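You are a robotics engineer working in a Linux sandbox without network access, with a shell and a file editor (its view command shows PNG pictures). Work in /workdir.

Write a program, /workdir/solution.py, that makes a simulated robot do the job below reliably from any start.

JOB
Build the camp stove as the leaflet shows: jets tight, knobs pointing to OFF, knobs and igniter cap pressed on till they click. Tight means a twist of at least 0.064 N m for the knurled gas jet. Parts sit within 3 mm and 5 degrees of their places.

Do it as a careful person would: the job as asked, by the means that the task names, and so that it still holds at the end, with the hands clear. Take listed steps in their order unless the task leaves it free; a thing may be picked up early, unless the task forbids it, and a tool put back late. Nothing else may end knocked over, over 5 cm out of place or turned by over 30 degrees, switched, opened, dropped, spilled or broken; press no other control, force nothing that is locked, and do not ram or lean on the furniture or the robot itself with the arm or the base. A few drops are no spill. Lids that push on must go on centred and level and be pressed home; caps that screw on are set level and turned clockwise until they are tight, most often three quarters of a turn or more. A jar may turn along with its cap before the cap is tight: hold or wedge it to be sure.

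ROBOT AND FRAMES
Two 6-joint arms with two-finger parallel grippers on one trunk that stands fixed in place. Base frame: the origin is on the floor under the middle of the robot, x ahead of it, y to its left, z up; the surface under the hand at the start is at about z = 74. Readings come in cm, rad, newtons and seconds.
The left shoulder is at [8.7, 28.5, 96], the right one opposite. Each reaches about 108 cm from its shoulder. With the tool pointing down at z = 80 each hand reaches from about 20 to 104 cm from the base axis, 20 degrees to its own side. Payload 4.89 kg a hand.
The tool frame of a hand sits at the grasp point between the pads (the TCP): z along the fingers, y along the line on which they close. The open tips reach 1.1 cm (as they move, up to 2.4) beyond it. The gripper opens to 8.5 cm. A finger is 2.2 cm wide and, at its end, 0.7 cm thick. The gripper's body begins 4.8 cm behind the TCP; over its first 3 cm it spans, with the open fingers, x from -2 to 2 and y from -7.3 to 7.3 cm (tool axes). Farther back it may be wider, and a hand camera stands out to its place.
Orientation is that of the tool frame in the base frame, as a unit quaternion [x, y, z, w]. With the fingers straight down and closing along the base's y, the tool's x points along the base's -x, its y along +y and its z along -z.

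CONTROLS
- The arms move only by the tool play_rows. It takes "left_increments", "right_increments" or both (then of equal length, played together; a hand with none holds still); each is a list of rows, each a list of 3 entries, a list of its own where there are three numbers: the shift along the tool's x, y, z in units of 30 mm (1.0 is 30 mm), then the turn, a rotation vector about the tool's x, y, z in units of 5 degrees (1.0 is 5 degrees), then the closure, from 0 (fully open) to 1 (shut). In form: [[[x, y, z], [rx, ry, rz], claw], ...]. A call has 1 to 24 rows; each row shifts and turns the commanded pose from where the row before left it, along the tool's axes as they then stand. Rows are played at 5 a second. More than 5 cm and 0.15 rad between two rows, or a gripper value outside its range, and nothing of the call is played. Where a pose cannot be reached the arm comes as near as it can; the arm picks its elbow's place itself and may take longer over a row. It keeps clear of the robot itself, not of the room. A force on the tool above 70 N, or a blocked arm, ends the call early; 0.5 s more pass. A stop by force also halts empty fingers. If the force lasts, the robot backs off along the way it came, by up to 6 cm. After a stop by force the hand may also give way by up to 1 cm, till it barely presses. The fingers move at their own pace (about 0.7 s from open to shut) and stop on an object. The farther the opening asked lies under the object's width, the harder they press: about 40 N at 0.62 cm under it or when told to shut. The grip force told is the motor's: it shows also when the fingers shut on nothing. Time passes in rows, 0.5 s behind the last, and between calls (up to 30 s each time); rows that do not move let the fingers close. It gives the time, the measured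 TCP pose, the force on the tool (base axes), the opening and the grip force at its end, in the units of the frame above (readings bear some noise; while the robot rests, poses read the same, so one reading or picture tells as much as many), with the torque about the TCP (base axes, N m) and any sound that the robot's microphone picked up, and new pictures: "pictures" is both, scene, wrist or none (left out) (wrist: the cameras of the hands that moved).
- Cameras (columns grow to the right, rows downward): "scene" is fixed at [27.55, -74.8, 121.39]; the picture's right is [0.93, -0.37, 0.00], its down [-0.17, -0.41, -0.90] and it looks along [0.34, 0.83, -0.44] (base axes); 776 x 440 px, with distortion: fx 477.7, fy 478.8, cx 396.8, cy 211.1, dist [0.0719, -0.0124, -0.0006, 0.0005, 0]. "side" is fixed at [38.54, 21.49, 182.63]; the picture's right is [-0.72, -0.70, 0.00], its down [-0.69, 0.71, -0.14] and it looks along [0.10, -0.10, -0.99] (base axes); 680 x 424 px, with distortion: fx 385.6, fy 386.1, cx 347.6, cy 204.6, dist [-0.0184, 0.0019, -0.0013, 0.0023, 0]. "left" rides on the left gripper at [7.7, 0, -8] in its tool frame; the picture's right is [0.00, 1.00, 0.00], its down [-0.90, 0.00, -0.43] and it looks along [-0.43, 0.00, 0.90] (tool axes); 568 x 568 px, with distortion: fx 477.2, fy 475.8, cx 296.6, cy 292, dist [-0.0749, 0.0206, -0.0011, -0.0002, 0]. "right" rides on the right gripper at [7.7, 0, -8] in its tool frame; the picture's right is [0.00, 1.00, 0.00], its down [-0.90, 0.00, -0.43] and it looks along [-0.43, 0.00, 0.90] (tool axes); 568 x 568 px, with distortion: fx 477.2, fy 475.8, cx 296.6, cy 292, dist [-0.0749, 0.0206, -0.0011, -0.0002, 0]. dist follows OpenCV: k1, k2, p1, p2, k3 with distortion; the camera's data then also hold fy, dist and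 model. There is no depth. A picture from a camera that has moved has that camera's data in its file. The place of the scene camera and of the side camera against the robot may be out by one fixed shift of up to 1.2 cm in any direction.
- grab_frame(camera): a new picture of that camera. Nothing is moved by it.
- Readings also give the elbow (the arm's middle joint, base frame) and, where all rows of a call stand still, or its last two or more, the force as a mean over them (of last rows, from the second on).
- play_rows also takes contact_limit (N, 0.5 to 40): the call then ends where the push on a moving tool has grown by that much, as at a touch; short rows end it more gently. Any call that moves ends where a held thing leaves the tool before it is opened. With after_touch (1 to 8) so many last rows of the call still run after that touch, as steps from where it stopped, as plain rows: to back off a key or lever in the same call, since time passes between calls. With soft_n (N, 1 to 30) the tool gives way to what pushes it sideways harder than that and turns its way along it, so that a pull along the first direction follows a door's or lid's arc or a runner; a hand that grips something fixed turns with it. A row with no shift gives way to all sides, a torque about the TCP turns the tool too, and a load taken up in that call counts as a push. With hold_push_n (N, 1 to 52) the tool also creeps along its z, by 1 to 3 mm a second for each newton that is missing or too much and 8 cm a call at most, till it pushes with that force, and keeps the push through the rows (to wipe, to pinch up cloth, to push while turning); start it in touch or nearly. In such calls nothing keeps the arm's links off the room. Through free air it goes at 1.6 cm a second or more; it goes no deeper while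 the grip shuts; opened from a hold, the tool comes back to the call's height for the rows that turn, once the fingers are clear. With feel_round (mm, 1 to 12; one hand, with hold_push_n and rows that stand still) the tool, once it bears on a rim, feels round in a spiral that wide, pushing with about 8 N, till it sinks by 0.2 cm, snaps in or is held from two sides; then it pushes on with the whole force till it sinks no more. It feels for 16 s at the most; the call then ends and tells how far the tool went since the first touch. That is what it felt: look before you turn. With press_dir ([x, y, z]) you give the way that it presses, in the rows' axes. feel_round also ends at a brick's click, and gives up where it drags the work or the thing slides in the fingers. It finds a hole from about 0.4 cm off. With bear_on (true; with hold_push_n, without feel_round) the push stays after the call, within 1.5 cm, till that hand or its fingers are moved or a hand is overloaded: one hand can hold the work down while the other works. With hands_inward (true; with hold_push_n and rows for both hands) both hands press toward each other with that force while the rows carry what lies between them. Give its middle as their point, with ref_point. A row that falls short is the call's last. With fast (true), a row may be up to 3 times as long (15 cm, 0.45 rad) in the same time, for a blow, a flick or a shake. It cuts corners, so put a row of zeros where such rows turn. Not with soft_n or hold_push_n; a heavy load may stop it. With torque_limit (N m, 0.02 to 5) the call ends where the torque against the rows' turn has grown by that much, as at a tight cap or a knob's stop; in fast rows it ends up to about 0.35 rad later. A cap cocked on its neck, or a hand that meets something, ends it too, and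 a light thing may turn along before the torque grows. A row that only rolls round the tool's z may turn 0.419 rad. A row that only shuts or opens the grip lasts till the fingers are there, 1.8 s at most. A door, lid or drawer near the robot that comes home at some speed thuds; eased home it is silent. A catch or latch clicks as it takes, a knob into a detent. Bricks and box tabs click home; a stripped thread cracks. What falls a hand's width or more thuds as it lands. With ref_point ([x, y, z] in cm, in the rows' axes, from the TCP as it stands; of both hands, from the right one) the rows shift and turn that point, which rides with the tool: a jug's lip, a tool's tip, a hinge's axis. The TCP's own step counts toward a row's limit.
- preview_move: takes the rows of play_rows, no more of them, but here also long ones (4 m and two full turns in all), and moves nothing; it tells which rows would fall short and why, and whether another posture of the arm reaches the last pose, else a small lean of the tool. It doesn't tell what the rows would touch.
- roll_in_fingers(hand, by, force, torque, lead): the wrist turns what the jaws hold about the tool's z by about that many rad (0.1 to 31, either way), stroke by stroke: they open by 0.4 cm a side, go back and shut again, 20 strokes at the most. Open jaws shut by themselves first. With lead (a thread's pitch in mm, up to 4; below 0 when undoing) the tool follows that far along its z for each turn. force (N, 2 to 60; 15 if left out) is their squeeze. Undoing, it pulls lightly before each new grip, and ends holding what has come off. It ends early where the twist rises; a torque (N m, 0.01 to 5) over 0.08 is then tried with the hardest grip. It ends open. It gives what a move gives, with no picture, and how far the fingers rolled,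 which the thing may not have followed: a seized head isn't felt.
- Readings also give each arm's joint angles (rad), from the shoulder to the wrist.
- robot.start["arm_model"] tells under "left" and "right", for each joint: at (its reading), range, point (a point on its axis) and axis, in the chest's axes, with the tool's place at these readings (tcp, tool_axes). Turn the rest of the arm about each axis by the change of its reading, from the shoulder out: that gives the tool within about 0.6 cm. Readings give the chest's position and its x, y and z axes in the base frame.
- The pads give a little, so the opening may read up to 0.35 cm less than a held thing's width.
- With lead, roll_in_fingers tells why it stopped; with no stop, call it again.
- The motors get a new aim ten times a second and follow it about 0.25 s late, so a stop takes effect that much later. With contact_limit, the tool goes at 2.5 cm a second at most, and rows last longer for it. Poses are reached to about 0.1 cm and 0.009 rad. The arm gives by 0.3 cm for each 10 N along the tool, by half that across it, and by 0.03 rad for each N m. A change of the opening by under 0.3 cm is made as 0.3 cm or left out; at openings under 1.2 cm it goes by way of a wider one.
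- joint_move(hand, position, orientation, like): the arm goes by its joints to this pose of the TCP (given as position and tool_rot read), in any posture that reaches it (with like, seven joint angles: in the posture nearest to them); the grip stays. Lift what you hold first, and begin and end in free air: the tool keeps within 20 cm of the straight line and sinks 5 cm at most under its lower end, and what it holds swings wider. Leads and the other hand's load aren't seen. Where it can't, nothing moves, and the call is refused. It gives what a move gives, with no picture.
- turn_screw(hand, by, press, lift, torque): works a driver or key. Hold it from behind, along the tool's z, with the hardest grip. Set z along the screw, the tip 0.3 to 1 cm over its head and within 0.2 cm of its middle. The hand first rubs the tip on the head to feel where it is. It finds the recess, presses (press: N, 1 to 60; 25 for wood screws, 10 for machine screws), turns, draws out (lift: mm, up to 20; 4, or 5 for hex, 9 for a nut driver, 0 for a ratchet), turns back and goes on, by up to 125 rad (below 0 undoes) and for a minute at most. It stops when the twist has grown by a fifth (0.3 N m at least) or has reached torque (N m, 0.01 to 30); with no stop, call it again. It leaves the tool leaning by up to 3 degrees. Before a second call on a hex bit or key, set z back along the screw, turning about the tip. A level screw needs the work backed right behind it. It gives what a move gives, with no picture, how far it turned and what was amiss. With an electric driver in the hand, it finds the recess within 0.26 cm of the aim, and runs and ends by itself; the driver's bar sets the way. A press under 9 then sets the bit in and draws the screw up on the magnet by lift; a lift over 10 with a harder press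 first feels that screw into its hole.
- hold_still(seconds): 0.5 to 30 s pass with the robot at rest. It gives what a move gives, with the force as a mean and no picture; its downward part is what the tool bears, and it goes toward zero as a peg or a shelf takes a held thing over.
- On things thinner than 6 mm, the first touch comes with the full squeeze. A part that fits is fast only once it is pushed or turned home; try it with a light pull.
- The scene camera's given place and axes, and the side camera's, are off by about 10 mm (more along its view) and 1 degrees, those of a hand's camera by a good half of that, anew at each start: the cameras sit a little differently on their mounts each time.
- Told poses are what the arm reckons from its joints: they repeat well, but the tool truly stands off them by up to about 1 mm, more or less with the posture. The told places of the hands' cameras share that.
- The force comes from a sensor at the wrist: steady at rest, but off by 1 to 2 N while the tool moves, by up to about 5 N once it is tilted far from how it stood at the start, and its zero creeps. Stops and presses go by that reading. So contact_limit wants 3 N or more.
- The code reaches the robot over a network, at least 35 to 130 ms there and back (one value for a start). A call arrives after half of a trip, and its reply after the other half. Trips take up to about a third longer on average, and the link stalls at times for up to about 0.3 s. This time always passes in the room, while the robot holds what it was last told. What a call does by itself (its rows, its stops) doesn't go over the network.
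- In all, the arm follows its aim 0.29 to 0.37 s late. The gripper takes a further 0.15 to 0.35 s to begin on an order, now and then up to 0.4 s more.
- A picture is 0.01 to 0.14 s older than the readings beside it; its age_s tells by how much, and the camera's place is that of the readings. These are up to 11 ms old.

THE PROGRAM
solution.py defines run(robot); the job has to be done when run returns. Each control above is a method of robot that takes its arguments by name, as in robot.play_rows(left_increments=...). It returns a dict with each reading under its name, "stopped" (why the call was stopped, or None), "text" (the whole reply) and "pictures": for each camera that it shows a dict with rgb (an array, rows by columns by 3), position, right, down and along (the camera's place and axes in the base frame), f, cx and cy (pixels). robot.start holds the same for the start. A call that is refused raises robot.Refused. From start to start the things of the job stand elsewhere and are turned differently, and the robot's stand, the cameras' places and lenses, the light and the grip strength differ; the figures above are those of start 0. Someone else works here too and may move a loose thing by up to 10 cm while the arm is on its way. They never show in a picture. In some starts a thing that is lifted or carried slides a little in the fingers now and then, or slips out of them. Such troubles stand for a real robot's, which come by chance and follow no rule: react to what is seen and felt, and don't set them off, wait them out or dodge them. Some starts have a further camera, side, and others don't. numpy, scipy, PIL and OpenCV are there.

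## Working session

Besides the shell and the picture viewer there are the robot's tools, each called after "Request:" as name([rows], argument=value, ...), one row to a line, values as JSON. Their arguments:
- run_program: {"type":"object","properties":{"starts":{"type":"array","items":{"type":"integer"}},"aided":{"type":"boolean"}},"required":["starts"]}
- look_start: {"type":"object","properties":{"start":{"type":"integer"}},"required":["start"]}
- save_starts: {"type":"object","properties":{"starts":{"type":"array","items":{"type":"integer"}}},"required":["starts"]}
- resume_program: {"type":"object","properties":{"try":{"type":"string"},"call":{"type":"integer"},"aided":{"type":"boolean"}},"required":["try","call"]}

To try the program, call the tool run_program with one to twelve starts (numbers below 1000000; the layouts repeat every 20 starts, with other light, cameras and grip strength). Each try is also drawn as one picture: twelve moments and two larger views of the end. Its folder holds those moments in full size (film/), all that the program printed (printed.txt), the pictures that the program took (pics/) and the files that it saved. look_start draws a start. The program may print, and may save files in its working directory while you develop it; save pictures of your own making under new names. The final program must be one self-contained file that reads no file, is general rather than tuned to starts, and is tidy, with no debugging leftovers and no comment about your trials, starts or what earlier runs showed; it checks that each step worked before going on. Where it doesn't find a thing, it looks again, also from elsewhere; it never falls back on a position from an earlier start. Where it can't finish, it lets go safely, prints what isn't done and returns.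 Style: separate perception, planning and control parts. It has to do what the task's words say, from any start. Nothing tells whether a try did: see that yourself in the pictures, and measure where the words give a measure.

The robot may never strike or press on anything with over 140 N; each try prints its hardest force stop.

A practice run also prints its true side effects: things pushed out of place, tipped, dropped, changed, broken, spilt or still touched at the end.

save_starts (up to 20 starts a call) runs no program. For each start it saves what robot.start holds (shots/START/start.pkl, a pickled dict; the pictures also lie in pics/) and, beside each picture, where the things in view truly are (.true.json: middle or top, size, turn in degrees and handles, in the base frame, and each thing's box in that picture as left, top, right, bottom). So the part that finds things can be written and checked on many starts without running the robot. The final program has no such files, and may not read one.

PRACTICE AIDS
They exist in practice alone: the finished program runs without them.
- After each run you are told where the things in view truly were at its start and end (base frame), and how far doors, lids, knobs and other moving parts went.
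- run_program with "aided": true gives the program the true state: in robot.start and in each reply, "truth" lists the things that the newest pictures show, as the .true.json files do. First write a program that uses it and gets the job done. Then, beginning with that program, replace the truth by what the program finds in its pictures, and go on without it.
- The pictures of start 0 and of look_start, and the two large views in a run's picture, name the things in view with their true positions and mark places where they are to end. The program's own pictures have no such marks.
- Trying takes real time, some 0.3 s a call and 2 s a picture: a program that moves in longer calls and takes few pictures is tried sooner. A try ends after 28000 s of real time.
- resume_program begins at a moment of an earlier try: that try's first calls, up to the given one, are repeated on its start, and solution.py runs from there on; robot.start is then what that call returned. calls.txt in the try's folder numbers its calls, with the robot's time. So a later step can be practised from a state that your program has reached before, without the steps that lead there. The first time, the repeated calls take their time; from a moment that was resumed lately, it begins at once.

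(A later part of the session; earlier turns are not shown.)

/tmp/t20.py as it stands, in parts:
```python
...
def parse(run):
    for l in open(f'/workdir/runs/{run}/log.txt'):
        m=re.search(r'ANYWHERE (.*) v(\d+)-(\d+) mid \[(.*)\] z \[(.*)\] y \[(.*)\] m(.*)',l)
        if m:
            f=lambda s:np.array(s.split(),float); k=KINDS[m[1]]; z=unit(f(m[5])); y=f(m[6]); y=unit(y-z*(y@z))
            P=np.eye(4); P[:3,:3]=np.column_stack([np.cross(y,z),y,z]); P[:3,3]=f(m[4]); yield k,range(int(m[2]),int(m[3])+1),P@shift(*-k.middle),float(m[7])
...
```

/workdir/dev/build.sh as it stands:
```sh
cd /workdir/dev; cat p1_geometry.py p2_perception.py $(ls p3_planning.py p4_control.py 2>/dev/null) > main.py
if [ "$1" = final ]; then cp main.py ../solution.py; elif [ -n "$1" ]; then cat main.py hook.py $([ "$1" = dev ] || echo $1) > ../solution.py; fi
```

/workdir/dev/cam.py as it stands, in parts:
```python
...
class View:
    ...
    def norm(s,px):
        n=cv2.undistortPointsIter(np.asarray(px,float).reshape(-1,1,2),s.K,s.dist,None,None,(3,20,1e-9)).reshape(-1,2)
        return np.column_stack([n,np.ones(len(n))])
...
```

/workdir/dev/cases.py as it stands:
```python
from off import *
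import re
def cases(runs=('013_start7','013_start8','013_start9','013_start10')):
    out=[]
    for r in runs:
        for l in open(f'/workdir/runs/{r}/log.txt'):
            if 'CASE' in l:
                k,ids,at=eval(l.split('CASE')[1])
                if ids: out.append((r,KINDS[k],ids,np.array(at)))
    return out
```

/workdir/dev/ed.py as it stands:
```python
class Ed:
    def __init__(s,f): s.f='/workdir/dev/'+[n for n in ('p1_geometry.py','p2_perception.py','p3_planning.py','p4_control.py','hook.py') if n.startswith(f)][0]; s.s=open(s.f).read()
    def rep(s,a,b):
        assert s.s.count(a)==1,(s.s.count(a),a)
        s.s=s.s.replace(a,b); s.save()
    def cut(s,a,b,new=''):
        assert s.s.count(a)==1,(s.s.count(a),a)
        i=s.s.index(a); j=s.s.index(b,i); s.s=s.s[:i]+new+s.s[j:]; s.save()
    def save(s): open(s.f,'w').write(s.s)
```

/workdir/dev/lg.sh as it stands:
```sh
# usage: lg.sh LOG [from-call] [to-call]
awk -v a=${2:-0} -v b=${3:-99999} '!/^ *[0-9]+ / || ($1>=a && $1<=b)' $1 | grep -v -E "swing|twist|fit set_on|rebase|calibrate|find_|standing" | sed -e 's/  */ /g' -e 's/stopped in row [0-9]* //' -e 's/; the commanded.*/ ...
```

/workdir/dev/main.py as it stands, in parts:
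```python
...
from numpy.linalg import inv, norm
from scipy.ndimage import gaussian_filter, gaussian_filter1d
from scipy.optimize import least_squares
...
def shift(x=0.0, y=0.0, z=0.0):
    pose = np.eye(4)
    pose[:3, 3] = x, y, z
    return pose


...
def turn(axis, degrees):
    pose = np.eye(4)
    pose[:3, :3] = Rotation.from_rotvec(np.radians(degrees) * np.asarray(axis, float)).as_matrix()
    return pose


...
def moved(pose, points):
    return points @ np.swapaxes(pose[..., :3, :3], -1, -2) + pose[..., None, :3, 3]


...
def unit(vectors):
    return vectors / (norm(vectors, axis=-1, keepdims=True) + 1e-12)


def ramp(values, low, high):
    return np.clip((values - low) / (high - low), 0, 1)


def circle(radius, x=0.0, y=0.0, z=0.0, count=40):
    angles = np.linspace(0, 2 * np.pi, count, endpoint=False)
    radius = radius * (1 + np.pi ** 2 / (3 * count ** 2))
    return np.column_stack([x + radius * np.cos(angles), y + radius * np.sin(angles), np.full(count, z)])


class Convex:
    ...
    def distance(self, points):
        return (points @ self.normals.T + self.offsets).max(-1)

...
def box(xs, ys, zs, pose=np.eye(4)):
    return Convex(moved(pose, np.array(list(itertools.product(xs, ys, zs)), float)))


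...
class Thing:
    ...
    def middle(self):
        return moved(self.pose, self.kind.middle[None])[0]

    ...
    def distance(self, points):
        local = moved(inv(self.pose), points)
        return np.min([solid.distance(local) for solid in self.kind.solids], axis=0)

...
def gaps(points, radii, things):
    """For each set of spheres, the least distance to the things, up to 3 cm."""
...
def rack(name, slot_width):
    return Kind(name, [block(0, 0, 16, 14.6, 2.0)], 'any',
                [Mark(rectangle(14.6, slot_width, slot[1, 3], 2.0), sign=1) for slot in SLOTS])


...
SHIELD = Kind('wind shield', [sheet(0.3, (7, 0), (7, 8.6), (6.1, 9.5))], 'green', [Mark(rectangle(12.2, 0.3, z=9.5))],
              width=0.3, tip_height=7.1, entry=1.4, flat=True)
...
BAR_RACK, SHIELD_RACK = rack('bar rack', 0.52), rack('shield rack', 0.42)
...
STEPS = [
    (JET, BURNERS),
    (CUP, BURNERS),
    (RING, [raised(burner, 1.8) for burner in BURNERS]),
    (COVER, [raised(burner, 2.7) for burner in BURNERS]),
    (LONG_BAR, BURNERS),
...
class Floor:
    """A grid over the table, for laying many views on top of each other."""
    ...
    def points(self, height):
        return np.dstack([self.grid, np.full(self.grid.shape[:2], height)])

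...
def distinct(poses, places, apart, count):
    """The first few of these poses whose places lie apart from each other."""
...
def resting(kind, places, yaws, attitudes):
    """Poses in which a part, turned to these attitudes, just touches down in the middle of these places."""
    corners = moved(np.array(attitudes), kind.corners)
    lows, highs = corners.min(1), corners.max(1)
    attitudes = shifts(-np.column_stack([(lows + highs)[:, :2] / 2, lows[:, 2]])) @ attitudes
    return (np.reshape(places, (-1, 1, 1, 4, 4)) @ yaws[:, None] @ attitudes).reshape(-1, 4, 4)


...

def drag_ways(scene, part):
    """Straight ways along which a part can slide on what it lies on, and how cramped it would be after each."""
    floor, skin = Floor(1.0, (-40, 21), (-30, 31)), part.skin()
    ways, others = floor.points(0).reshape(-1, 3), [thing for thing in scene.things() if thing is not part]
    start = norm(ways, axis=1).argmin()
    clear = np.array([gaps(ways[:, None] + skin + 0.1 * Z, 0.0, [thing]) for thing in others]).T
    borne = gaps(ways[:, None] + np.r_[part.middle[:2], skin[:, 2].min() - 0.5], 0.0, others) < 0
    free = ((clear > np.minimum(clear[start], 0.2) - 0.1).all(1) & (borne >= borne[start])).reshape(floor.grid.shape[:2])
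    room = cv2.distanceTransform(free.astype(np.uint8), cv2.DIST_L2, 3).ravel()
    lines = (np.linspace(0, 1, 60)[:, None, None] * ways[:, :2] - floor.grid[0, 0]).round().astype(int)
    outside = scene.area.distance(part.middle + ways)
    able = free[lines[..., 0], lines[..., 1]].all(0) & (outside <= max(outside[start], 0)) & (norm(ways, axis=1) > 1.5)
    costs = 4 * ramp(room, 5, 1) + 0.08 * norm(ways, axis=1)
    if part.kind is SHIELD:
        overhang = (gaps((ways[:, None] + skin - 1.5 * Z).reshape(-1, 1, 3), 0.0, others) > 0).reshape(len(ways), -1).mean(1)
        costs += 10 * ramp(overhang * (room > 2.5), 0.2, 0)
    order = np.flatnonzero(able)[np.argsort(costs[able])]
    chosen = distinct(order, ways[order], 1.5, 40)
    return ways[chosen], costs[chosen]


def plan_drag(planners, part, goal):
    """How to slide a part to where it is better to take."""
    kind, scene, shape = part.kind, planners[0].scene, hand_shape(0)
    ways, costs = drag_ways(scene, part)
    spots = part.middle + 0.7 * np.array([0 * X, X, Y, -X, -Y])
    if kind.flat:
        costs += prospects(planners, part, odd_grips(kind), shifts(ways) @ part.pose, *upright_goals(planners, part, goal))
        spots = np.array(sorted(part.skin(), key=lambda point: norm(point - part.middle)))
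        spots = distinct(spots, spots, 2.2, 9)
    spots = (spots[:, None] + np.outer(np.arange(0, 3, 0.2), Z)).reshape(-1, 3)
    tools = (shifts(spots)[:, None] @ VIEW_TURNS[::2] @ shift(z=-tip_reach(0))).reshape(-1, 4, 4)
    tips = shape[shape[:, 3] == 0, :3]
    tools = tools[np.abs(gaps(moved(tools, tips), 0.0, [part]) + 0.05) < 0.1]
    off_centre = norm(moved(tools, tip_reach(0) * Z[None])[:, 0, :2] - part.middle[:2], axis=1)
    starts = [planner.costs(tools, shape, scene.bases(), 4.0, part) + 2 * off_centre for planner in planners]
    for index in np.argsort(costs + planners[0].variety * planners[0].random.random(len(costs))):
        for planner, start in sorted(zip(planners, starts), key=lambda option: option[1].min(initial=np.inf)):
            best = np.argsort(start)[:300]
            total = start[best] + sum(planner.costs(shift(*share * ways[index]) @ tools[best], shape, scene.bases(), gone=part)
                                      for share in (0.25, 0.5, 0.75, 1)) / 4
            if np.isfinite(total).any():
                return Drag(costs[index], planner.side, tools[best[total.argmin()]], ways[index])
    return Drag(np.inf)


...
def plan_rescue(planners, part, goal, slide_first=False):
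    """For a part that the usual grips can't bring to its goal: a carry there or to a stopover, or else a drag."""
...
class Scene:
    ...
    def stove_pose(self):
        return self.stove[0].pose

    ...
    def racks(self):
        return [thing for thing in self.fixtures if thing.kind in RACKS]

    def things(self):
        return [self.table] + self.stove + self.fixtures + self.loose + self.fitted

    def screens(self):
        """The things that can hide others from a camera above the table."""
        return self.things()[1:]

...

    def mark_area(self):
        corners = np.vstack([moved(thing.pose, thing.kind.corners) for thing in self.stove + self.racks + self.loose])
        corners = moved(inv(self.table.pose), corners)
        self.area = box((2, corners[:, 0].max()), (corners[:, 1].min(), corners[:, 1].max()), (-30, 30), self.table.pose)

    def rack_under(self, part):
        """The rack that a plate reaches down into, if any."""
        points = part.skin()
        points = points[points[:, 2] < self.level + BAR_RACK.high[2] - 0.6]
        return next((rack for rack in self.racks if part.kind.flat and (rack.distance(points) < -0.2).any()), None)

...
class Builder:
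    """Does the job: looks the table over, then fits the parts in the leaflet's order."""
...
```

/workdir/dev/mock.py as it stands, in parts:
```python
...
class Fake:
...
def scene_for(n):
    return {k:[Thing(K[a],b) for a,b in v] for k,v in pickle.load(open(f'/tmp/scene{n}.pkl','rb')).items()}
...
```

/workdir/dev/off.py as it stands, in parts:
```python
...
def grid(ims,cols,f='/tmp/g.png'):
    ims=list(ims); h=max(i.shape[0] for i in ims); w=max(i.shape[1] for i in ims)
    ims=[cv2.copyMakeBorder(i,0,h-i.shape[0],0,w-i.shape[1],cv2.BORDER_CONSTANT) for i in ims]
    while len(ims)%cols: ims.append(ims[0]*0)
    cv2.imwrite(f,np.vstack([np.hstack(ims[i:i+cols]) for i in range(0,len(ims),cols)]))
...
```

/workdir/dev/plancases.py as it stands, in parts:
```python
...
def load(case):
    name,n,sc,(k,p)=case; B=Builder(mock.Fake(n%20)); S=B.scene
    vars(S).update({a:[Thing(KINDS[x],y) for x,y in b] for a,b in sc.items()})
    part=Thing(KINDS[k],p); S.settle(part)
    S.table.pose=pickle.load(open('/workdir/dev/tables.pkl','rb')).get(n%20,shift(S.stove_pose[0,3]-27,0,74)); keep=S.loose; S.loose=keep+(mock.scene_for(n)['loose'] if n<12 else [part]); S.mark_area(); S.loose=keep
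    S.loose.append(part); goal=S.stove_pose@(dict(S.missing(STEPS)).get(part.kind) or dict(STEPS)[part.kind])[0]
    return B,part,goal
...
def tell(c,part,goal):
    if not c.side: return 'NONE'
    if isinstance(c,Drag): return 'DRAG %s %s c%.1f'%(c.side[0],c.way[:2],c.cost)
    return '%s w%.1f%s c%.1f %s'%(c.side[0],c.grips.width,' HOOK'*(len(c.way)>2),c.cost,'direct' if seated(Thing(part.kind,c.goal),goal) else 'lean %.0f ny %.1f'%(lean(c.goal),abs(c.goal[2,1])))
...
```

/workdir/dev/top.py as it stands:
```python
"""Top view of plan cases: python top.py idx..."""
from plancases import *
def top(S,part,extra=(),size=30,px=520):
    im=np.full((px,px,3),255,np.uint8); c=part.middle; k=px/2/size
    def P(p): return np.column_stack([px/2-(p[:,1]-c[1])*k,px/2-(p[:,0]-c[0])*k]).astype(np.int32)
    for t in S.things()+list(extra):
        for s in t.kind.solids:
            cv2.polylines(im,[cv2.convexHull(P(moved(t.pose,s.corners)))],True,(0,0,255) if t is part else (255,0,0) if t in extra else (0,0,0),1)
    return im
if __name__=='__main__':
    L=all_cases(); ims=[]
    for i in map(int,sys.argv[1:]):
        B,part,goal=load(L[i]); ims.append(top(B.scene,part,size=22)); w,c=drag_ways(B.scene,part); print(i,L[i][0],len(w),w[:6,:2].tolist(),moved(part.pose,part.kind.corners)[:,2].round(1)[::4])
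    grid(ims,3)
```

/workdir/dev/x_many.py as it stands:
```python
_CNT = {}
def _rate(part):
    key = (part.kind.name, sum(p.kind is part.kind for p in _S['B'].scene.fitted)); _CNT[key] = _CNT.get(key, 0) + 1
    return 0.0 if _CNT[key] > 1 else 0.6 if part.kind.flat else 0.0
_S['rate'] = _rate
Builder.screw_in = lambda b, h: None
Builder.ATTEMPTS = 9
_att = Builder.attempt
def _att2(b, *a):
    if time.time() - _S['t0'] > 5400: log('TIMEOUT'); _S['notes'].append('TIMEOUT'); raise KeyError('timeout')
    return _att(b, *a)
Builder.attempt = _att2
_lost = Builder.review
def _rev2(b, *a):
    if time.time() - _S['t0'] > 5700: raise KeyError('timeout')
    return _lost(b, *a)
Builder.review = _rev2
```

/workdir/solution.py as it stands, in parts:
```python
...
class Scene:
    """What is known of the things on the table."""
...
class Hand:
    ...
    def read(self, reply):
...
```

View /tmp/g.png

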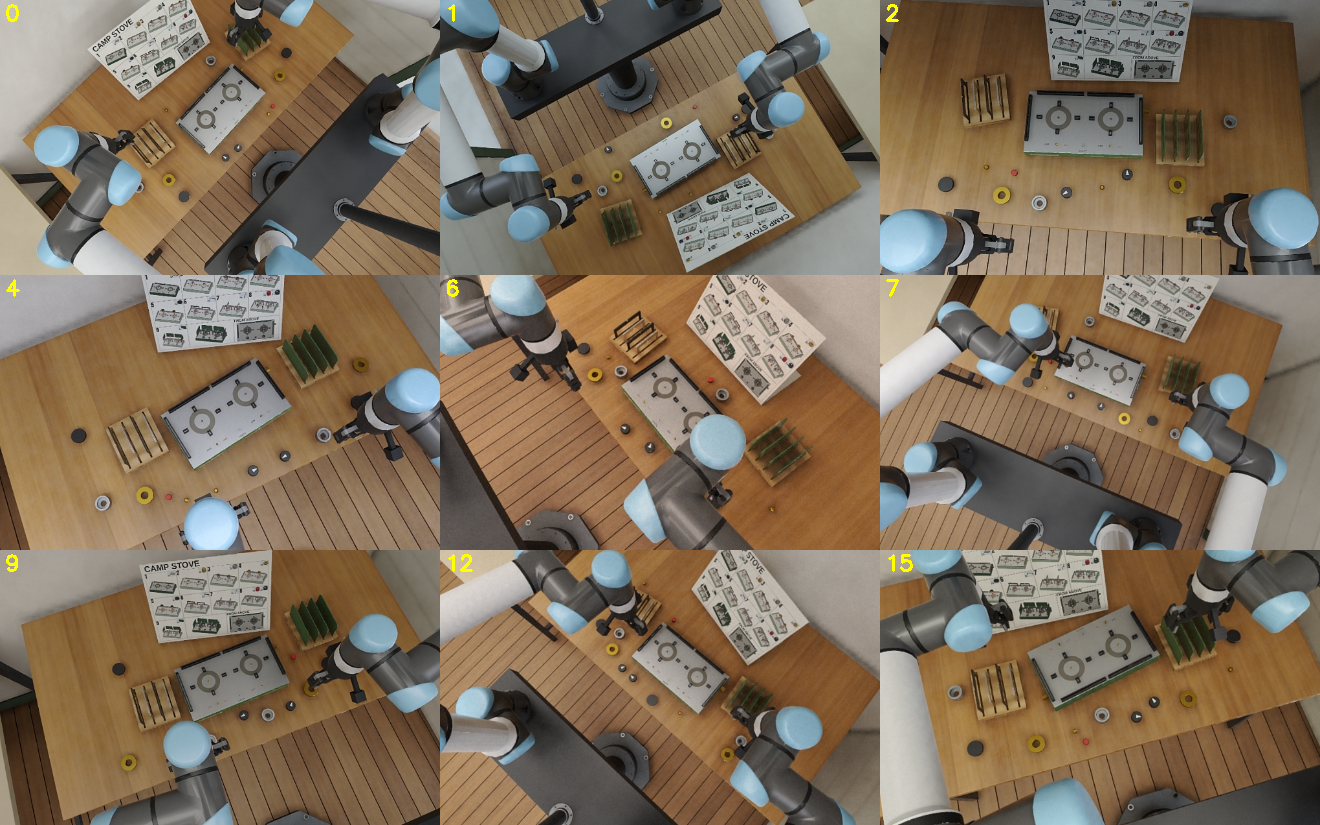

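```bash
cd /workdir && cat > /tmp/e3.py <<'E'
import sys; sys.path.insert(0,'/workdir/dev')
from ed import Ed
e=Ed('p3')
e.cut('def drag_ways(', 'def plan_drag(', '''def steps_from(sources, free):
    """For each cell of a grid, the number of steps through free cells to the nearest source, 100 at most."""
    reached, steps = sources & free, np.zeros(free.shape)
    for count in range(100):
        steps += ~reached
        reached = binary_dilation(reached, generate_binary_structure(2, 1 + count % 2), mask=free)
    return steps


def drag_ways(scene, part):
    """Straight ways along which a part can slide on what it lies on, and what it costs to be at their ends.

    A shield can't be pinched off a bare top, so it has to get nearer to an edge that it can overhang.
    """
    floor, skin = Floor(1.0, (-60, 31), (-45, 46)), part.skin()
    ways, others = floor.points(0).reshape(-1, 3), [thing for thing in scene.things() if thing is not part]
    start, shape = norm(ways, axis=1).argmin(), floor.grid.shape[:2]
    core = skin + 0.1 * Z - 0.8 * part.kind.flat * unit((skin - part.middle) * (1, 1, 0))   # a plate may graze things
    clear = np.array([gaps(ways[:, None] + core, 0.0, [thing]) for thing in others]).T
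    borne = gaps(ways[:, None] + np.r_[part.middle[:2], skin[:, 2].min() - 0.5], 0.0, others) < 0
    outside = np.maximum(scene.area.distance(part.middle + ways), 0)
    free = (clear > np.minimum(clear[start], 0.2) - 0.1).all(1) & (borne >= borne[start]) & (outside <= outside[start])
    room = cv2.distanceTransform(free.reshape(shape).astype(np.uint8), cv2.DIST_L2, 3).ravel()
    lines = (np.linspace(0, 1, 80)[:, None, None] * ways[:, :2] - floor.grid[0, 0]).round().astype(int)
    able = free.reshape(shape)[lines[..., 0], lines[..., 1]].all(0) & (norm(ways, axis=1) > 1.5)
    costs = 4 * ramp(room, 5, 1) + 0.08 * norm(ways, axis=1)
    if part.kind is SHIELD:
        overhang = (gaps((ways[:, None] + skin - 1.5 * Z).reshape(-1, 1, 3), 0.0, others) > 0).reshape(len(ways), -1).mean(1)
        costs += 0.5 * steps_from(((overhang > 0.22) & (room > 1.5)).reshape(shape), free.reshape(shape)).ravel()
    order = np.flatnonzero(able)[np.argsort(costs[able])]
    chosen = distinct(order, ways[order], 1.5, 40)
    return ways[chosen], costs[chosen]


''')
e.cut('''    def mark_area(self):''','    def rack_under(','''    def mark_area(self):
        """The table bears what stands on it, and reaches at least a hand's width round the racks."""
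        corners = np.vstack([moved(thing.pose, thing.kind.corners) for thing in self.screens()]
                            + [rack.middle + circle(22) for rack in self.racks])
        corners = moved(inv(self.table.pose), corners)
        self.area = box((2, corners[:, 0].max()), (corners[:, 1].min(), corners[:, 1].max()), (-30, 30), self.table.pose)

''')
e=Ed('p1')
e.rep('from scipy.ndimage import gaussian_filter, gaussian_filter1d','from scipy.ndimage import binary_dilation, gaussian_filter, gaussian_filter1d, generate_binary_structure')
E
python /tmp/e3.py; sh dev/build.sh; cd dev; export OMP_NUM_THREADS=1; sh lg.sh ../runs/018_start21/log.txt 800 1010 | grep -E "ANYWHERE|=====|SETBACK|bring|DRAG" | head -8; ls ../runs/018_start21/state_[89]*; python - <<'E'
import pickle,numpy as np
T=pickle.load(open('/workdir/dev/tables.pkl','rb')); print(sorted(T))
E
```

```text
810 ANYWHERE wind shield v203-207 mid [76.83 -6.34 83.47] z [-0.12 -0.01 0.99] y [0.99 0.04 0.12] m0.65
810 DRAG left [ 75.5 -5.75 90.71 30 150 ] way [-2. 4. 0.] cost 4.4
819 ===== wind shield 3 try 4 real 2724
833 ANYWHERE wind shield v208-212 mid [76.77 -6.38 83.48] z [-0.1 0 0.99] y [0.99 0.04 0.1 ] m0.62
844 ANYWHERE wind shield v213-217 mid [76.83 -6.31 83.48] z [-0.12 0 0.99] y [0.99 0.04 0.12] m0.67
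844 bring left ODD w0.3 HOOK from [ 77.16 -1.97 88.91 30.61 100.66] to [ 72.71 34.58 85.01 25. -178.91] cost 11.9 STOPOVER [77.03 34.66 74.5 0 1.09]
850 SETBACK the wind shield is caught ['install', 'bring', 'take', 'reach_round']
850 ===== wind shield 3 try 5 real 2828
../runs/018_start21/state_819.pkl
../runs/018_start21/state_850.pkl
../runs/018_start21/state_880.pkl
../runs/018_start21/state_913.pkl
../runs/018_start21/state_943.pkl
../runs/018_start21/state_95.pkl
../runs/018_start21/state_973.pkl
[0, 1, 2, 3, 4, 5, 6, 7, 8, 9, 10, 11]
```

```bash
cd /workdir/dev && cat > flatsim.py <<'E'
"""Flat shields at random places: iterate rescue plans kinematically."""
from plancases import *
def scene(n):
    B=Builder(mock.Fake(n)); S=B.scene; vars(S).update(mock.scene_for(n)); S.table.pose=pickle.load(open('/workdir/dev/tables.pkl','rb'))[n]; S.mark_area()
    S.loose=[p for p in S.loose if p.kind is SHIELD][1:]; S.fitted=[Thing(k,S.stove_pose@s) for k,ss in STEPS[:-1] for s in ss]
    return B
if __name__=='__main__':
  for n in map(int,sys.argv[1:]):
    rng=np.random.default_rng(n)
    for rep in range(3):
        B=scene(n); S=B.scene; rack=[r for r in S.racks if r.kind is SHIELD_RACK][0]
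        while True:
            c=rack.middle+rng.uniform(0,1.3)*(S.stove_pose[:3,3]-rack.middle)+np.r_[rng.normal(size=2)*11,0]
            part=Thing(SHIELD,resting(SHIELD,shift(*c[:2],74),turn(Z,rng.uniform(0,360))[None],[turn(X,90)])[0])
            if gaps(part.skin()[None],0.,S.screens())[0]>0.1 and S.table.distance(part.middle[None]-Z)[0]<-.5: break
        S.loose.append(part); goal=S.stove_pose@STEPS[-1][1][0]; out=[]; t=time.time(); m=part.middle.round(0)
        for i in range(7):
            c=plan_rescue(B.planners,part,goal); out.append(tell(c,part,goal))
            if not isinstance(c,Drag) or not c.side: break
            part.pose=shift(*c.way)@part.pose
        print(n,m[:2],'stove',(inv(S.stove_pose)@np.r_[m,1])[:2].round(),'; '.join(out),'%.0fs'%(time.time()-t),flush=True)
E
export OMP_NUM_THREADS=1; python plancases.py 62; (timeout 550 python flatsim.py 0 1 2 3 4 5 > /tmp/o1 2>&1 & timeout 550 python flatsim.py 6 7 8 9 10 11 > /tmp/o2 2>&1; wait); cat /tmp/o1 /tmp/o2 | cut -c1-230
```

```text
62 shield mid [ 89.6 -14.9  76.8] lean 54 ny 0.81 | DRAG r [-2.  0.] c94.2 15s
0 [ 85. -35.] stove [39. 28.] DRAG r [ 3. -2.] c90.3; DRAG r [2. 0.] c90.2; DRAG r [ 0. -2.] c90.2; DRAG r [2. 0.] c90.2; DRAG r [-2.  0.] c90.2; DRAG r [2. 0.] c90.2; DRAG r [-2.  0.] c90.2 176s
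0 [77. 10.] stove [-6. 21.] DRAG l [-1.  2.] c92.3; DRAG l [ 0. -2.] c92.3; DRAG l [0. 2.] c92.3; DRAG l [ 0. -2.] c92.3; DRAG l [0. 2.] c92.3; DRAG l [ 0. -2.] c92.3; DRAG l [0. 2.] c92.3 197s
0 [ 37. -10.] stove [ 13. -20.] l w0.3 c5.8 lean 0 ny 0.0 10s
1 [49.  6.] stove [ -6. -18.] l w0.3 c6.1 lean 0 ny 0.0 8s
1 [ 50. -23.] stove [ 23. -19.] l w0.3 c10.7 lean 0 ny 0.0 7s
1 [ 63. -31.] stove [31. -6.] DRAG r [-2.  0.] c90.2; DRAG r [ 0. -2.] c90.2; DRAG r [0. 2.] c90.2; DRAG r [ 0. -2.] c90.2; DRAG r [0. 2.] c90.2; DRAG r [ 0. -2.] c90.2; DRAG r [0. 2.] c90.2 149s
6 [60. -2.] stove [  2. -18.] l w0.3 c10.5 lean 0 ny 0.0 4s
6 [108. -44.] stove [43. 31.] DRAG r [2. 0.] c90.2; DRAG r [2. 0.] c90.2; DRAG r [ 0. -2.] c90.2; DRAG r [-2.  0.] c90.2; DRAG r [-2.  0.] c90.2; DRAG r [2. 0.] c90.2; DRAG r [-2.  0.] c90.2 74s
6 [ 74. -48.] stove [48. -3.] DRAG r [0. 2.] c90.2; DRAG r [-2.  0.] c90.2; DRAG r [0. 2.] c90.2; DRAG r [2. 0.] c90.2; DRAG r [2. 0.] c90.2; DRAG r [2. 0.] c90.2; DRAG r [ 0. -2.] c90.2 92s
7 [ 71. -59.] stove [60.  8.] DRAG r [-26.  36.] c15.2; l w0.3 HOOK c11.7 lean 0 ny 0.0 30s
7 [46.  1.] stove [ -0. -17.] l w0.3 c15.3 lean 90 ny 0.0 10s
7 [81. -8.] stove [ 9. 18.] DRAG r [0. 2.] c94.2; DRAG r [0. 2.] c94.2; DRAG r [ 0. -2.] c94.2; DRAG r [0. 2.] c94.2; DRAG r [ 0. -2.] c94.2; DRAG r [0. 2.] c94.2; DRAG r [ 0. -2.] c94.2 193s
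```

```bash
cd /workdir && cat > /tmp/e4.py <<'E'
import sys; sys.path.insert(0,'/workdir/dev')
from ed import Ed
e=Ed('p3')
e.rep('''    free = (clear > np.minimum(clear[start], 0.2) - 0.1).all(1) & (borne >= borne[start]) & (outside <= outside[start])
    room = cv2.distanceTransform(free.reshape(shape).astype(np.uint8), cv2.DIST_L2, 3).ravel()
''','''    free = (clear > np.minimum(clear[start], 0.2) - 0.1).all(1)
    room = cv2.distanceTransform(free.reshape(shape).astype(np.uint8), cv2.DIST_L2, 3).ravel()
    free &= (borne >= borne[start]) & (outside <= outside[start])
''')
e.rep("((overhang > 0.22) & (room > 1.5))","((overhang > 0.17) & (room > 2))")
E
python /tmp/e4.py; sh dev/build.sh; cd dev; cat > /tmp/t21.py <<'E'
import sys; sys.path.insert(0,'/workdir/dev')
from flatsim import *
from top import top
ims=[]
for n in range(12):
    rng=np.random.default_rng(n); B=scene(n); S=B.scene; rack=[r for r in S.racks if r.kind is SHIELD_RACK][0]; res=[]; ex=[]
    for rep in range(6):
        while True:
            c=rack.middle+rng.uniform(0,1.3)*(S.stove_pose[:3,3]-rack.middle)+np.r_[rng.normal(size=2)*11,0]
            part=Thing(SHIELD,resting(SHIELD,shift(*c[:2],74),turn(Z,rng.uniform(0,360))[None],[turn(X,90)])[0])
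            if gaps(part.skin()[None],0.,S.screens())[0]>0.1 and S.table.distance(part.middle[None]-Z)[0]<-.5: break
        w,c=drag_ways(S,part); res.append('%.0f'%c[0] if len(c) else '-')
        if not len(c) or c[0]>45: ex.append(part)
    print(n,res,flush=True)
    ims.append(top(S,S.stove[0],ex,size=60,px=330))
grid(ims,4)
E
timeout 560 python /tmp/t21.py
```

```text
0 ['19', '52', '1', '0', '1', '1']
1 ['1', '0', '1', '20', '1', '1']
2 ['1', '1', '1', '1', '0', '1']
3 ['0', '1', '0', '53', '2', '1']
4 ['0', '0', '1', '2', '0', '23']
5 ['21', '0', '3', '1', '26', '1']
6 ['1', '12', '1', '24', '0', '1']
7 ['2', '1', '54', '1', '30', '0']
8 ['1', '1', '3', '0', '0', '20']
9 ['2', '1', '0', '0', '0', '1']
10 ['1', '0', '1', '51', '1', '2']
11 ['1', '1', '1', '1', '0', '0']
```

View /tmp/g.png

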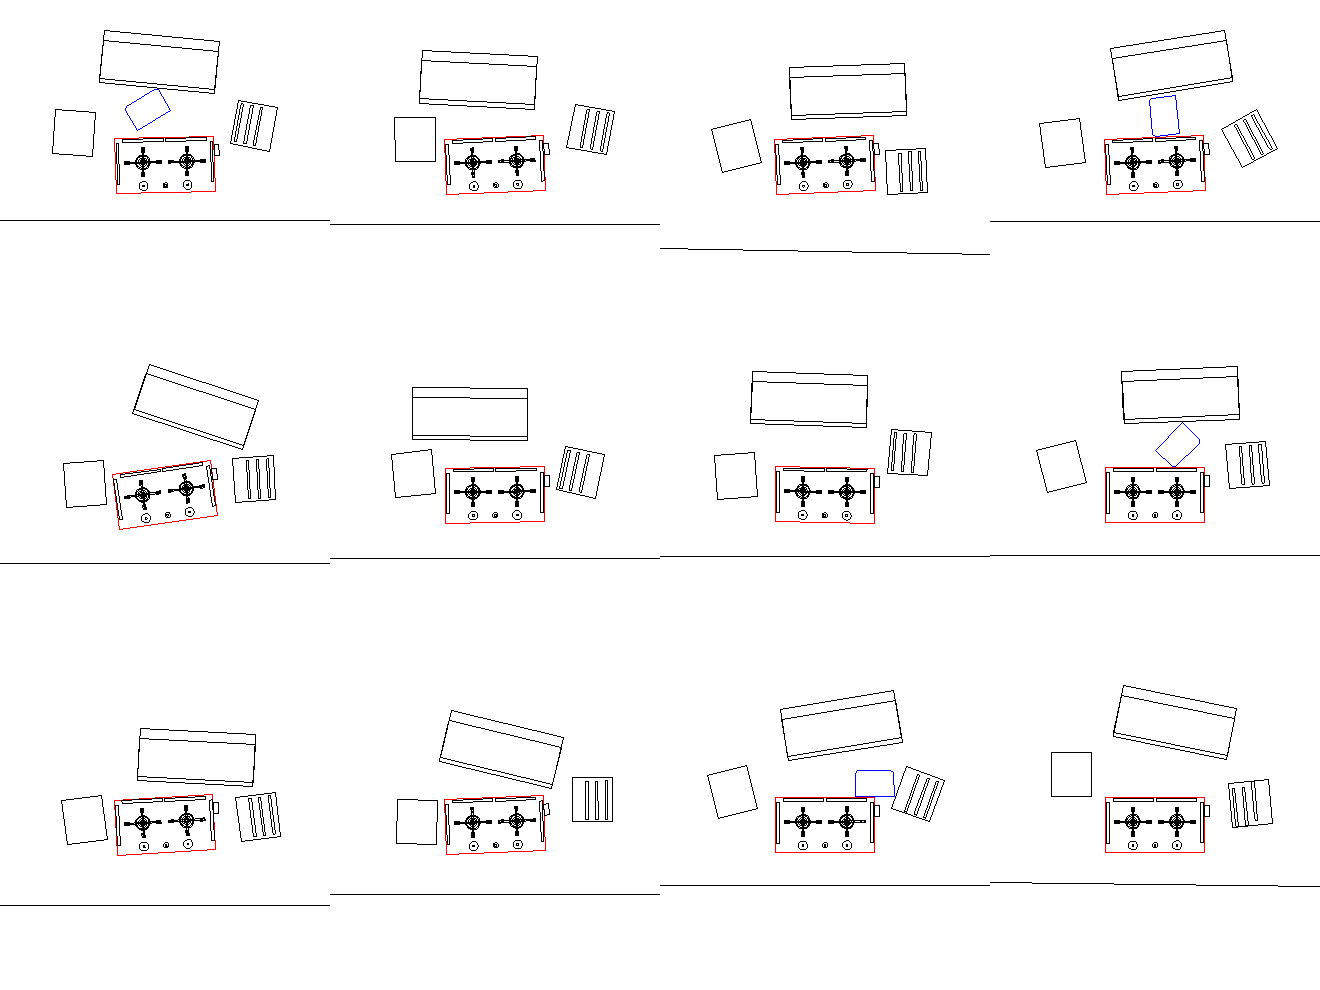

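```bash
cd /workdir && cat > /tmp/e5.py <<'E'
import sys; sys.path.insert(0,'/workdir/dev')
from ed import Ed
e=Ed('p3')
e.rep('def drag_ways(scene, part):','def drag_ways(scene, part, radius=np.inf):')
e.rep('''    A shield can't be pinched off a bare top, so it has to get nearer to an edge that it can overhang.
''','''    A shield can't be pinched off a bare top, so it has to get nearer to an edge that it can overhang.
    A plate may graze things, and what lies beyond that radius of it is trusted to swivel past them.
''')
e.rep('''    core = skin + 0.1 * Z - 0.8 * part.kind.flat * unit((skin - part.middle) * (1, 1, 0))   # a plate may graze things
''','''    spokes = (skin - part.middle) * (1, 1, 0)
    core = skin + 0.1 * Z - unit(spokes) * np.maximum(0.8 * part.kind.flat, norm(spokes, axis=1, keepdims=True) - radius)
''')
e.rep('''    ways, costs = drag_ways(scene, part)
''','''    ways, costs = drag_ways(scene, part)
    if kind.flat and costs.min(initial=np.inf) > 49:
        ways, costs = drag_ways(scene, part, 3.8)
''')
E
python /tmp/e5.py; sh dev/build.sh; cd dev; sed -i 's/for rep in range(3):/for rep in range(2):/' flatsim.py; export OMP_NUM_THREADS=1; (python plancases.py 62 > /tmp/o3; timeout 530 python flatsim.py 0 1 2 3 > /tmp/o1 2>&1 & timeout 530 python flatsim.py 6 5 4 8 > /tmp/o2 2>&1; wait); cat /tmp/o3 /tmp/o1 /tmp/o2 | cut -c1-230
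```

```text
62 shield mid [ 89.6 -14.9  76.8] lean 54 ny 0.81 | DRAG r [-23.  -3.] c7.9 20s
0 [ 85. -35.] stove [39. 28.] DRAG r [-11. -15.] c59.0; DRAG r [-35.  20.] c9.6; l w0.3 c8.9 lean 0 ny 0.0 58s
0 [77. 10.] stove [-6. 21.] DRAG l [ 6. 39.] c64.7; DRAG l [-24.   9.] c51.6; DRAG l [-19.   0.] c41.5; r w0.3 HOOK c60.6 lean 180 ny 0.0 103s
1 [49.  6.] stove [ -6. -18.] l w0.3 c6.1 lean 0 ny 0.0 8s
1 [ 50. -23.] stove [ 23. -19.] l w0.3 c10.7 lean 0 ny 0.0 8s
2 [68. -6.] stove [ 15. -19.] DRAG r [-10.   6.] c12.2; l w0.3 c13.8 lean 0 ny 0.0 18s
2 [ 68. -11.] stove [ 20. -20.] DRAG r [-11.   2.] c12.5; l w0.3 c14.1 lean 0 ny 0.0 17s
3 [ 42. -26.] stove [ 25. -20.] l w0.3 c7.9 lean 0 ny 0.0 10s
3 [ 52. -30.] stove [ 30. -10.] DRAG r [-9. 10.] c6.0; l w0.3 c7.4 lean 0 ny 0.0 36s
6 [60. -2.] stove [  2. -18.] l w0.3 c10.5 lean 0 ny 0.0 4s
6 [108. -44.] stove [43. 31.] DRAG r [-31.  -9.] c51.6; DRAG r [-18.   0.] c41.4; r w0.3 c50.1 lean 180 ny 0.0 34s
5 [ 85. -17.] stove [26. 25.] DRAG r [ -9. -26.] c60.7; DRAG r [-37.   0.] c43.0; l w0.3 c18.9 lean 90 ny 0.0 56s
5 [43. 28.] stove [-19. -16.] DRAG l [-3.  0.] c40.2; l w0.3 HOOK c14.6 lean 90 ny 0.0 34s
4 [62. -6.] stove [  9. -20.] DRAG r [-4.  3.] c7.8; l w0.3 c9.9 lean 0 ny 0.0 23s
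4 [ 60. -16.] stove [ 18. -23.] l w0.3 c10.6 lean 0 ny 0.0 4s
8 [ 57. -33.] stove [ 33. -15.] DRAG r [-13.  24.] c8.0; l w0.3 c6.9 lean 0 ny 0.0 36s
8 [53.  0.] stove [ -0. -17.] DRAG r [-9.  0.] c40.7; l w0.3 c14.3 lean 90 ny 0.0 40s
```

```bash
cd /workdir
sh dev/build.sh x_many.py && python -c "import ast;ast.parse(open('solution.py').read())" && python -c "import solution" && rm -f log.txt
```

```text
(no output)
```

Request:
run_program(starts=[27,28,29,30])

```text
start 27: the program ran to its end; ended at 2406 s after 989 calls; force stops 0; side effects: none; picture: runs/019_start27/film.png
truly, at the start (base frame, cm): stove case middle [63.0, -0.9, 77.1], turned -90.0 degrees; wind shield middle [73.3, -28.0, 79.2], turned 5.0 degrees; wind shield middle [73.6, -31.5, 79.2], turned 5.0 degrees; wind shield middle [73.9, -35.1, 79.2], turned 5.0 degrees; wind shield middle [74.2, -38.7, 79.2], turned 5.0 degrees; long pot bar middle [72.1, 39.4, 77.7], turned 14.0 degrees; short pot bar middle [73.0, 36.0, 77.7], turned 14.0 degrees; burner cup middle [82.7, 13.6, 75.2], turned -138.0 degrees; flame ring middle [58.2, 30.8, 74.7], turned -98.0 degrees; burner cover middle [46.2, 28.7, 74.7], turned -5.0 degrees; long pot bar middle [73.9, 32.5, 77.7], turned 14.0 degrees; short pot bar middle [74.8, 29.0, 77.7], turned 14.0 degrees; burner cup middle [49.6, -40.5, 75.2], turned 11.0 degrees; flame ring middle [47.5, -17.8, 74.7], turned -128.0 degrees; burner cover middle [51.4, -29.6, 74.7], turned 89.0 degrees; knurled gas jet middle [46.8, 20.1, 74.7], turned -164.0 degrees
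truly, at the end (base frame, cm): stove case middle [63.0, -0.9, 77.1], turned -90.0 degrees; wind shield middle [81.2, -19.1, 74.1], turned 91.0 degrees; wind shield middle [63.8, 17.0, 83.6], turned 0.0 degrees; wind shield middle [72.1, 7.8, 83.5], turned 90.0 degrees; wind shield middle [81.1, -9.1, 74.4], turned -77.0 degrees; long pot bar middle [64.2, 8.0, 82.0], turned -90.0 degrees; short pot bar middle [64.1, -8.0, 82.0], turned 0.0 degrees; burner cup middle [64.2, 8.0, 80.0], turned -154.0 degrees; flame ring middle [64.3, 7.9, 81.3], turned -128.0 degrees; burner cover middle [64.2, 7.8, 82.2], turned -21.0 degrees; long pot bar middle [64.1, -8.1, 82.0], turned -90.0 degrees; short pot bar middle [64.2, 7.9, 82.0], turned 0.0 degrees; burner cup middle [64.2, -7.9, 80.0], turned 55.0 degrees; flame ring middle [64.2, -8.0, 81.3], turned -128.0 degrees; burner cover middle [64.2, -8.0, 82.2], turned 104.0 degrees; knurled gas jet middle [64.2, 8.0, 79.9], turned -150.0 degrees
The stove is not finished: there is no good grip on a part. Not fitted: 2 x wind shield.
clock 2406 bar@277; bar@358; shield@536; shield@569:the fingers did not close on the wind sh; shield@655; shield@921:stopped in row 17 (right hand): the held; shield@935:there is no clear way fakes 4

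start 28: the program ran to its end; ended at 3583 s after 1473 calls; force stops 0; side effects: none; picture: runs/019_start28/film.png
truly, at the start (base frame, cm): stove case middle [70.4, 0.2, 77.1], turned -87.0 degrees; wind shield middle [72.5, -27.1, 79.2], turned 7.0 degrees; wind shield middle [73.0, -30.6, 79.2], turned 7.0 degrees; wind shield middle [73.4, -34.2, 79.2], turned 7.0 degrees; wind shield middle [73.9, -37.8, 79.2], turned 7.0 degrees; long pot bar middle [71.3, 35.7, 77.7], turned 8.0 degrees; short pot bar middle [71.8, 32.1, 77.7], turned 8.0 degrees; burner cup middle [63.0, 45.1, 75.2], turned -113.0 degrees; flame ring middle [47.2, 38.1, 74.7], turned -178.0 degrees; burner cover middle [53.9, 17.8, 74.7], turned -164.0 degrees; long pot bar middle [72.3, 28.5, 77.7], turned 8.0 degrees; short pot bar middle [72.8, 24.9, 77.7], turned 8.0 degrees; burner cup middle [47.5, -37.9, 75.2], turned -20.0 degrees; flame ring middle [52.2, -11.2, 74.7], turned 178.0 degrees; burner cover middle [56.9, -25.8, 74.7], turned 61.0 degrees; knurled gas jet middle [59.9, 30.2, 74.7], turned -139.0 degrees
truly, at the end (base frame, cm): stove case middle [70.3, 0.2, 77.1], turned -87.0 degrees; wind shield middle [43.8, 11.2, 74.1], turned -73.0 degrees; wind shield middle [78.9, 9.3, 83.5], turned -87.0 degrees; wind shield middle [69.9, 18.2, 84.2], turned -177.0 degrees; wind shield middle [80.0, -6.2, 83.6], turned 93.0 degrees; long pot bar middle [71.1, 9.1, 82.0], turned -87.0 degrees; short pot bar middle [72.0, -6.9, 82.0], turned 3.0 degrees; burner cup middle [71.1, 9.1, 80.0], turned -156.0 degrees; flame ring middle [71.1, 9.1, 81.3], turned 155.0 degrees; burner cover middle [71.1, 9.1, 82.2], turned -161.0 degrees; long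 pot bar middle [71.9, -6.9, 82.0], turned -87.0 degrees; short pot bar middle [71.0, 9.2, 82.0], turned 4.0 degrees; burner cup middle [72.0, -6.8, 80.0], turned -2.0 degrees; flame ring middle [72.0, -6.9, 81.3], turned -179.0 degrees; burner cover middle [72.1, -6.9, 82.2], turned 78.0 degrees; gas knob middle [62.5, 8.7, 79.7], turned -88.0 degrees
^^^^^^
  File "solution.py", line 2352, in run
    builder.build()
    ~~~~~~~~~~~~~^^
  File "solution.py", line 2339, in build
    self.fill(STEPS[:done])
    ~~~~~~~~~^^^^^^^^^^^^^^
  File "solution.py", line 2307, in fill
    self.attempt(count, self.install, steps)
    ~~~~~~~~~~~~^^^^^^^^^^^^^^^^^^^^^^^^^^^^
  File "solution.py", line 2485, in _att2
    if time.time() - _S['t0'] > 5400: log('TIMEOUT'); _S['notes'].append('TIMEOUT'); raise KeyError('timeout')
                                                                                     ^^^^^^^^^^^^^^^^^^^^^^^^^
KeyError: 'timeout'

clock 3583 bar@204; bar@322; bar@398; bar@401:FAKE: the held thing left the tool; bar@461; bar@592:the short pot bar is not where it was; shield@795; shield@873; shield@903:the fingers did not close on the wind sh; shield@934:the fingers did not close on the wind sh; shield@1081; shield@1111:the fingers did not close on the wind sh; shield@1348:the arm fell short of its aim; shield@1378:the arm fell short of its aim; shield@1442:the arm fell short of its aim; shield@1473:the arm fell short of its aim; TIMEOUT fakes 7

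start 29: the program ran to its end; ended at 4960 s after 2009 calls; force stops 0; side effects: st short0 on the floor; picture: runs/019_start29/film.png
truly, at the start (base frame, cm): stove case middle [80.9, 6.0, 77.1], turned -88.0 degrees; wind shield middle [89.8, -22.9, 79.2], turned 0.0 degrees; wind shield middle [89.8, -26.5, 79.2], turned 0.0 degrees; wind shield middle [89.9, -30.1, 79.2], turned 0.0 degrees; wind shield middle [89.9, -33.7, 79.2], turned 0.0 degrees; long pot bar middle [82.2, 40.6, 77.7], turned -1.0 degrees; short pot bar middle [82.2, 37.0, 77.7], turned -1.0 degrees; burner cup middle [62.8, 21.4, 75.2], turned -95.0 degrees; flame ring middle [65.8, 49.4, 74.7], turned -92.0 degrees; burner cover middle [99.1, 43.8, 74.7], turned -63.0 degrees; long pot bar middle [82.1, 33.4, 77.7], turned -1.0 degrees; short pot bar middle [82.0, 29.8, 77.7], turned -1.0 degrees; burner cup middle [64.1, -0.2, 75.2], turned 174.0 degrees; flame ring middle [67.3, -18.1, 74.7], turned -83.0 degrees; burner cover middle [74.0, -28.0, 74.7], turned 119.0 degrees; knurled gas jet middle [57.2, 29.2, 74.7], turned 171.0 degrees
truly, at the end (base frame, cm): stove case middle [80.9, 6.1, 77.1], turned -88.0 degrees; wind shield middle [89.8, -22.9, 79.2], turned 0.0 degrees; wind shield middle [89.8, -26.5, 79.2], turned 0.0 degrees; wind shield middle [89.9, -30.1, 79.2], turned 0.0 degrees; wind shield middle [89.9, -33.7, 79.2], turned 0.0 degrees; long pot bar middle [81.8, 15.1, 82.0], turned -89.0 degrees; short pot bar middle [55.2, 64.0, 0.2], turned -81.0 degrees; burner cup middle [81.9, 15.1, 80.0], turned -76.0 degrees; flame ring middle [81.8, 15.1, 81.3], turned -120.0 degrees; burner cover middle [81.8, 15.1, 82.2], turned -77.0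 degrees; long pot bar middle [82.3, -1.0, 82.0], turned -88.0 degrees; short pot bar middle [81.8, 15.0, 82.0], turned 2.0 degrees; burner cup middle [82.3, -0.9, 80.0], turned 176.0 degrees; flame ring middle [82.4, -0.9, 81.3], turned -82.0 degrees; burner cover middle [82.3, -1.0, 82.2], turned 136.0 degrees; gas knob middle [67.1, 7.5, 74.9], turned -85.0 degrees
^^^^^^
  File "solution.py", line 2352, in run
    builder.build()
    ~~~~~~~~~~~~~^^
  File "solution.py", line 2339, in build
    self.fill(STEPS[:done])
    ~~~~~~~~~^^^^^^^^^^^^^^
  File "solution.py", line 2307, in fill
    self.attempt(count, self.install, steps)
    ~~~~~~~~~~~~^^^^^^^^^^^^^^^^^^^^^^^^^^^^
  File "solution.py", line 2485, in _att2
    if time.time() - _S['t0'] > 5400: log('TIMEOUT'); _S['notes'].append('TIMEOUT'); raise KeyError('timeout')
                                                                                     ^^^^^^^^^^^^^^^^^^^^^^^^^
KeyError: 'timeout'

clock 4960 cup@88:the burner cup is not where it was; bar@233; bar@306; bar@486; bar@539:the short pot bar is not where it was; bar@778:the fingers did not close on the short p; bar@878:the short pot bar is not where it was; bar@1147:the fingers did not close on the short p; bar@1535:the short pot bar is not where it was; bar@2009:the short pot bar is not where it was; TIMEOUT fakes 3

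start 30: the program ran to its end; ended at 1389 s after 622 calls; force stops 0; side effects: none; picture: runs/019_start30/film.png
truly, at the start (base frame, cm): stove case middle [73.0, 9.1, 77.1], turned -90.0 degrees; wind shield middle [85.8, -18.3, 79.2], turned -19.0 degrees; wind shield middle [84.6, -21.7, 79.2], turned -19.0 degrees; wind shield middle [83.4, -25.1, 79.2], turned -19.0 degrees; wind shield middle [82.2, -28.5, 79.2], turned -19.0 degrees; long pot bar middle [83.9, 48.2, 77.7], turned 14.0 degrees; short pot bar middle [84.8, 44.7, 77.7], turned 14.0 degrees; burner cup middle [61.7, 49.6, 75.2], turned 92.0 degrees; flame ring middle [70.3, 38.4, 74.7], turned -38.0 degrees; burner cover middle [74.3, 56.8, 74.7], turned 129.0 degrees; long pot bar middle [85.6, 41.2, 77.7], turned 14.0 degrees; short pot bar middle [86.5, 37.7, 77.7], turned 14.0 degrees; burner cup middle [68.6, -23.9, 75.2], turned -72.0 degrees; flame ring middle [57.9, -16.7, 74.7], turned 82.0 degrees; burner cover middle [62.5, -36.4, 74.7], turned -54.0 degrees; knurled gas jet middle [58.3, 16.9, 74.7], turned 22.0 degrees
truly, at the end (base frame, cm): stove case middle [73.0, 9.1, 77.1], turned -90.0 degrees; wind shield middle [85.8, -18.3, 79.2], turned -19.0 degrees; wind shield middle [84.6, -21.7, 79.2], turned -19.0 degrees; wind shield middle [83.4, -25.1, 79.2], turned -19.0 degrees; wind shield middle [82.2, -28.5, 79.2], turned -19.0 degrees; long pot bar middle [74.2, 18.0, 82.0], turned -90.0 degrees; short pot bar middle [85.5, 41.5, 79.5], turned 104.0 degrees; burner cup middle [74.1, 18.0, 80.0], turned 76.0 degrees; flame ring middle [74.2, 17.9, 81.3], turned -68.0 degrees; burner cover middle [74.2, 18.0, 82.2], turned 84.0 degrees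; long pot bar middle [74.2, 2.1, 82.0], turned -90.0 degrees; short pot bar middle [74.1, 18.0, 82.0], turned 0.0 degrees; burner cup middle [74.1, 2.1, 80.0], turned -57.0 degrees; flame ring middle [74.1, 2.2, 81.3], turned 67.0 degrees; burner cover middle [74.2, 2.2, 82.2], turned -9.0 degrees; knurled gas jet middle [74.2, 18.0, 79.9], turned 40.0 degrees
The stove is not finished: the short pot bar is nowhere to be seen. Not fitted: 2 x short pot bar, 1 x igniter cap, 2 x knob, 4 x wind shield.
clock 1389 bar@281 fakes 1
```

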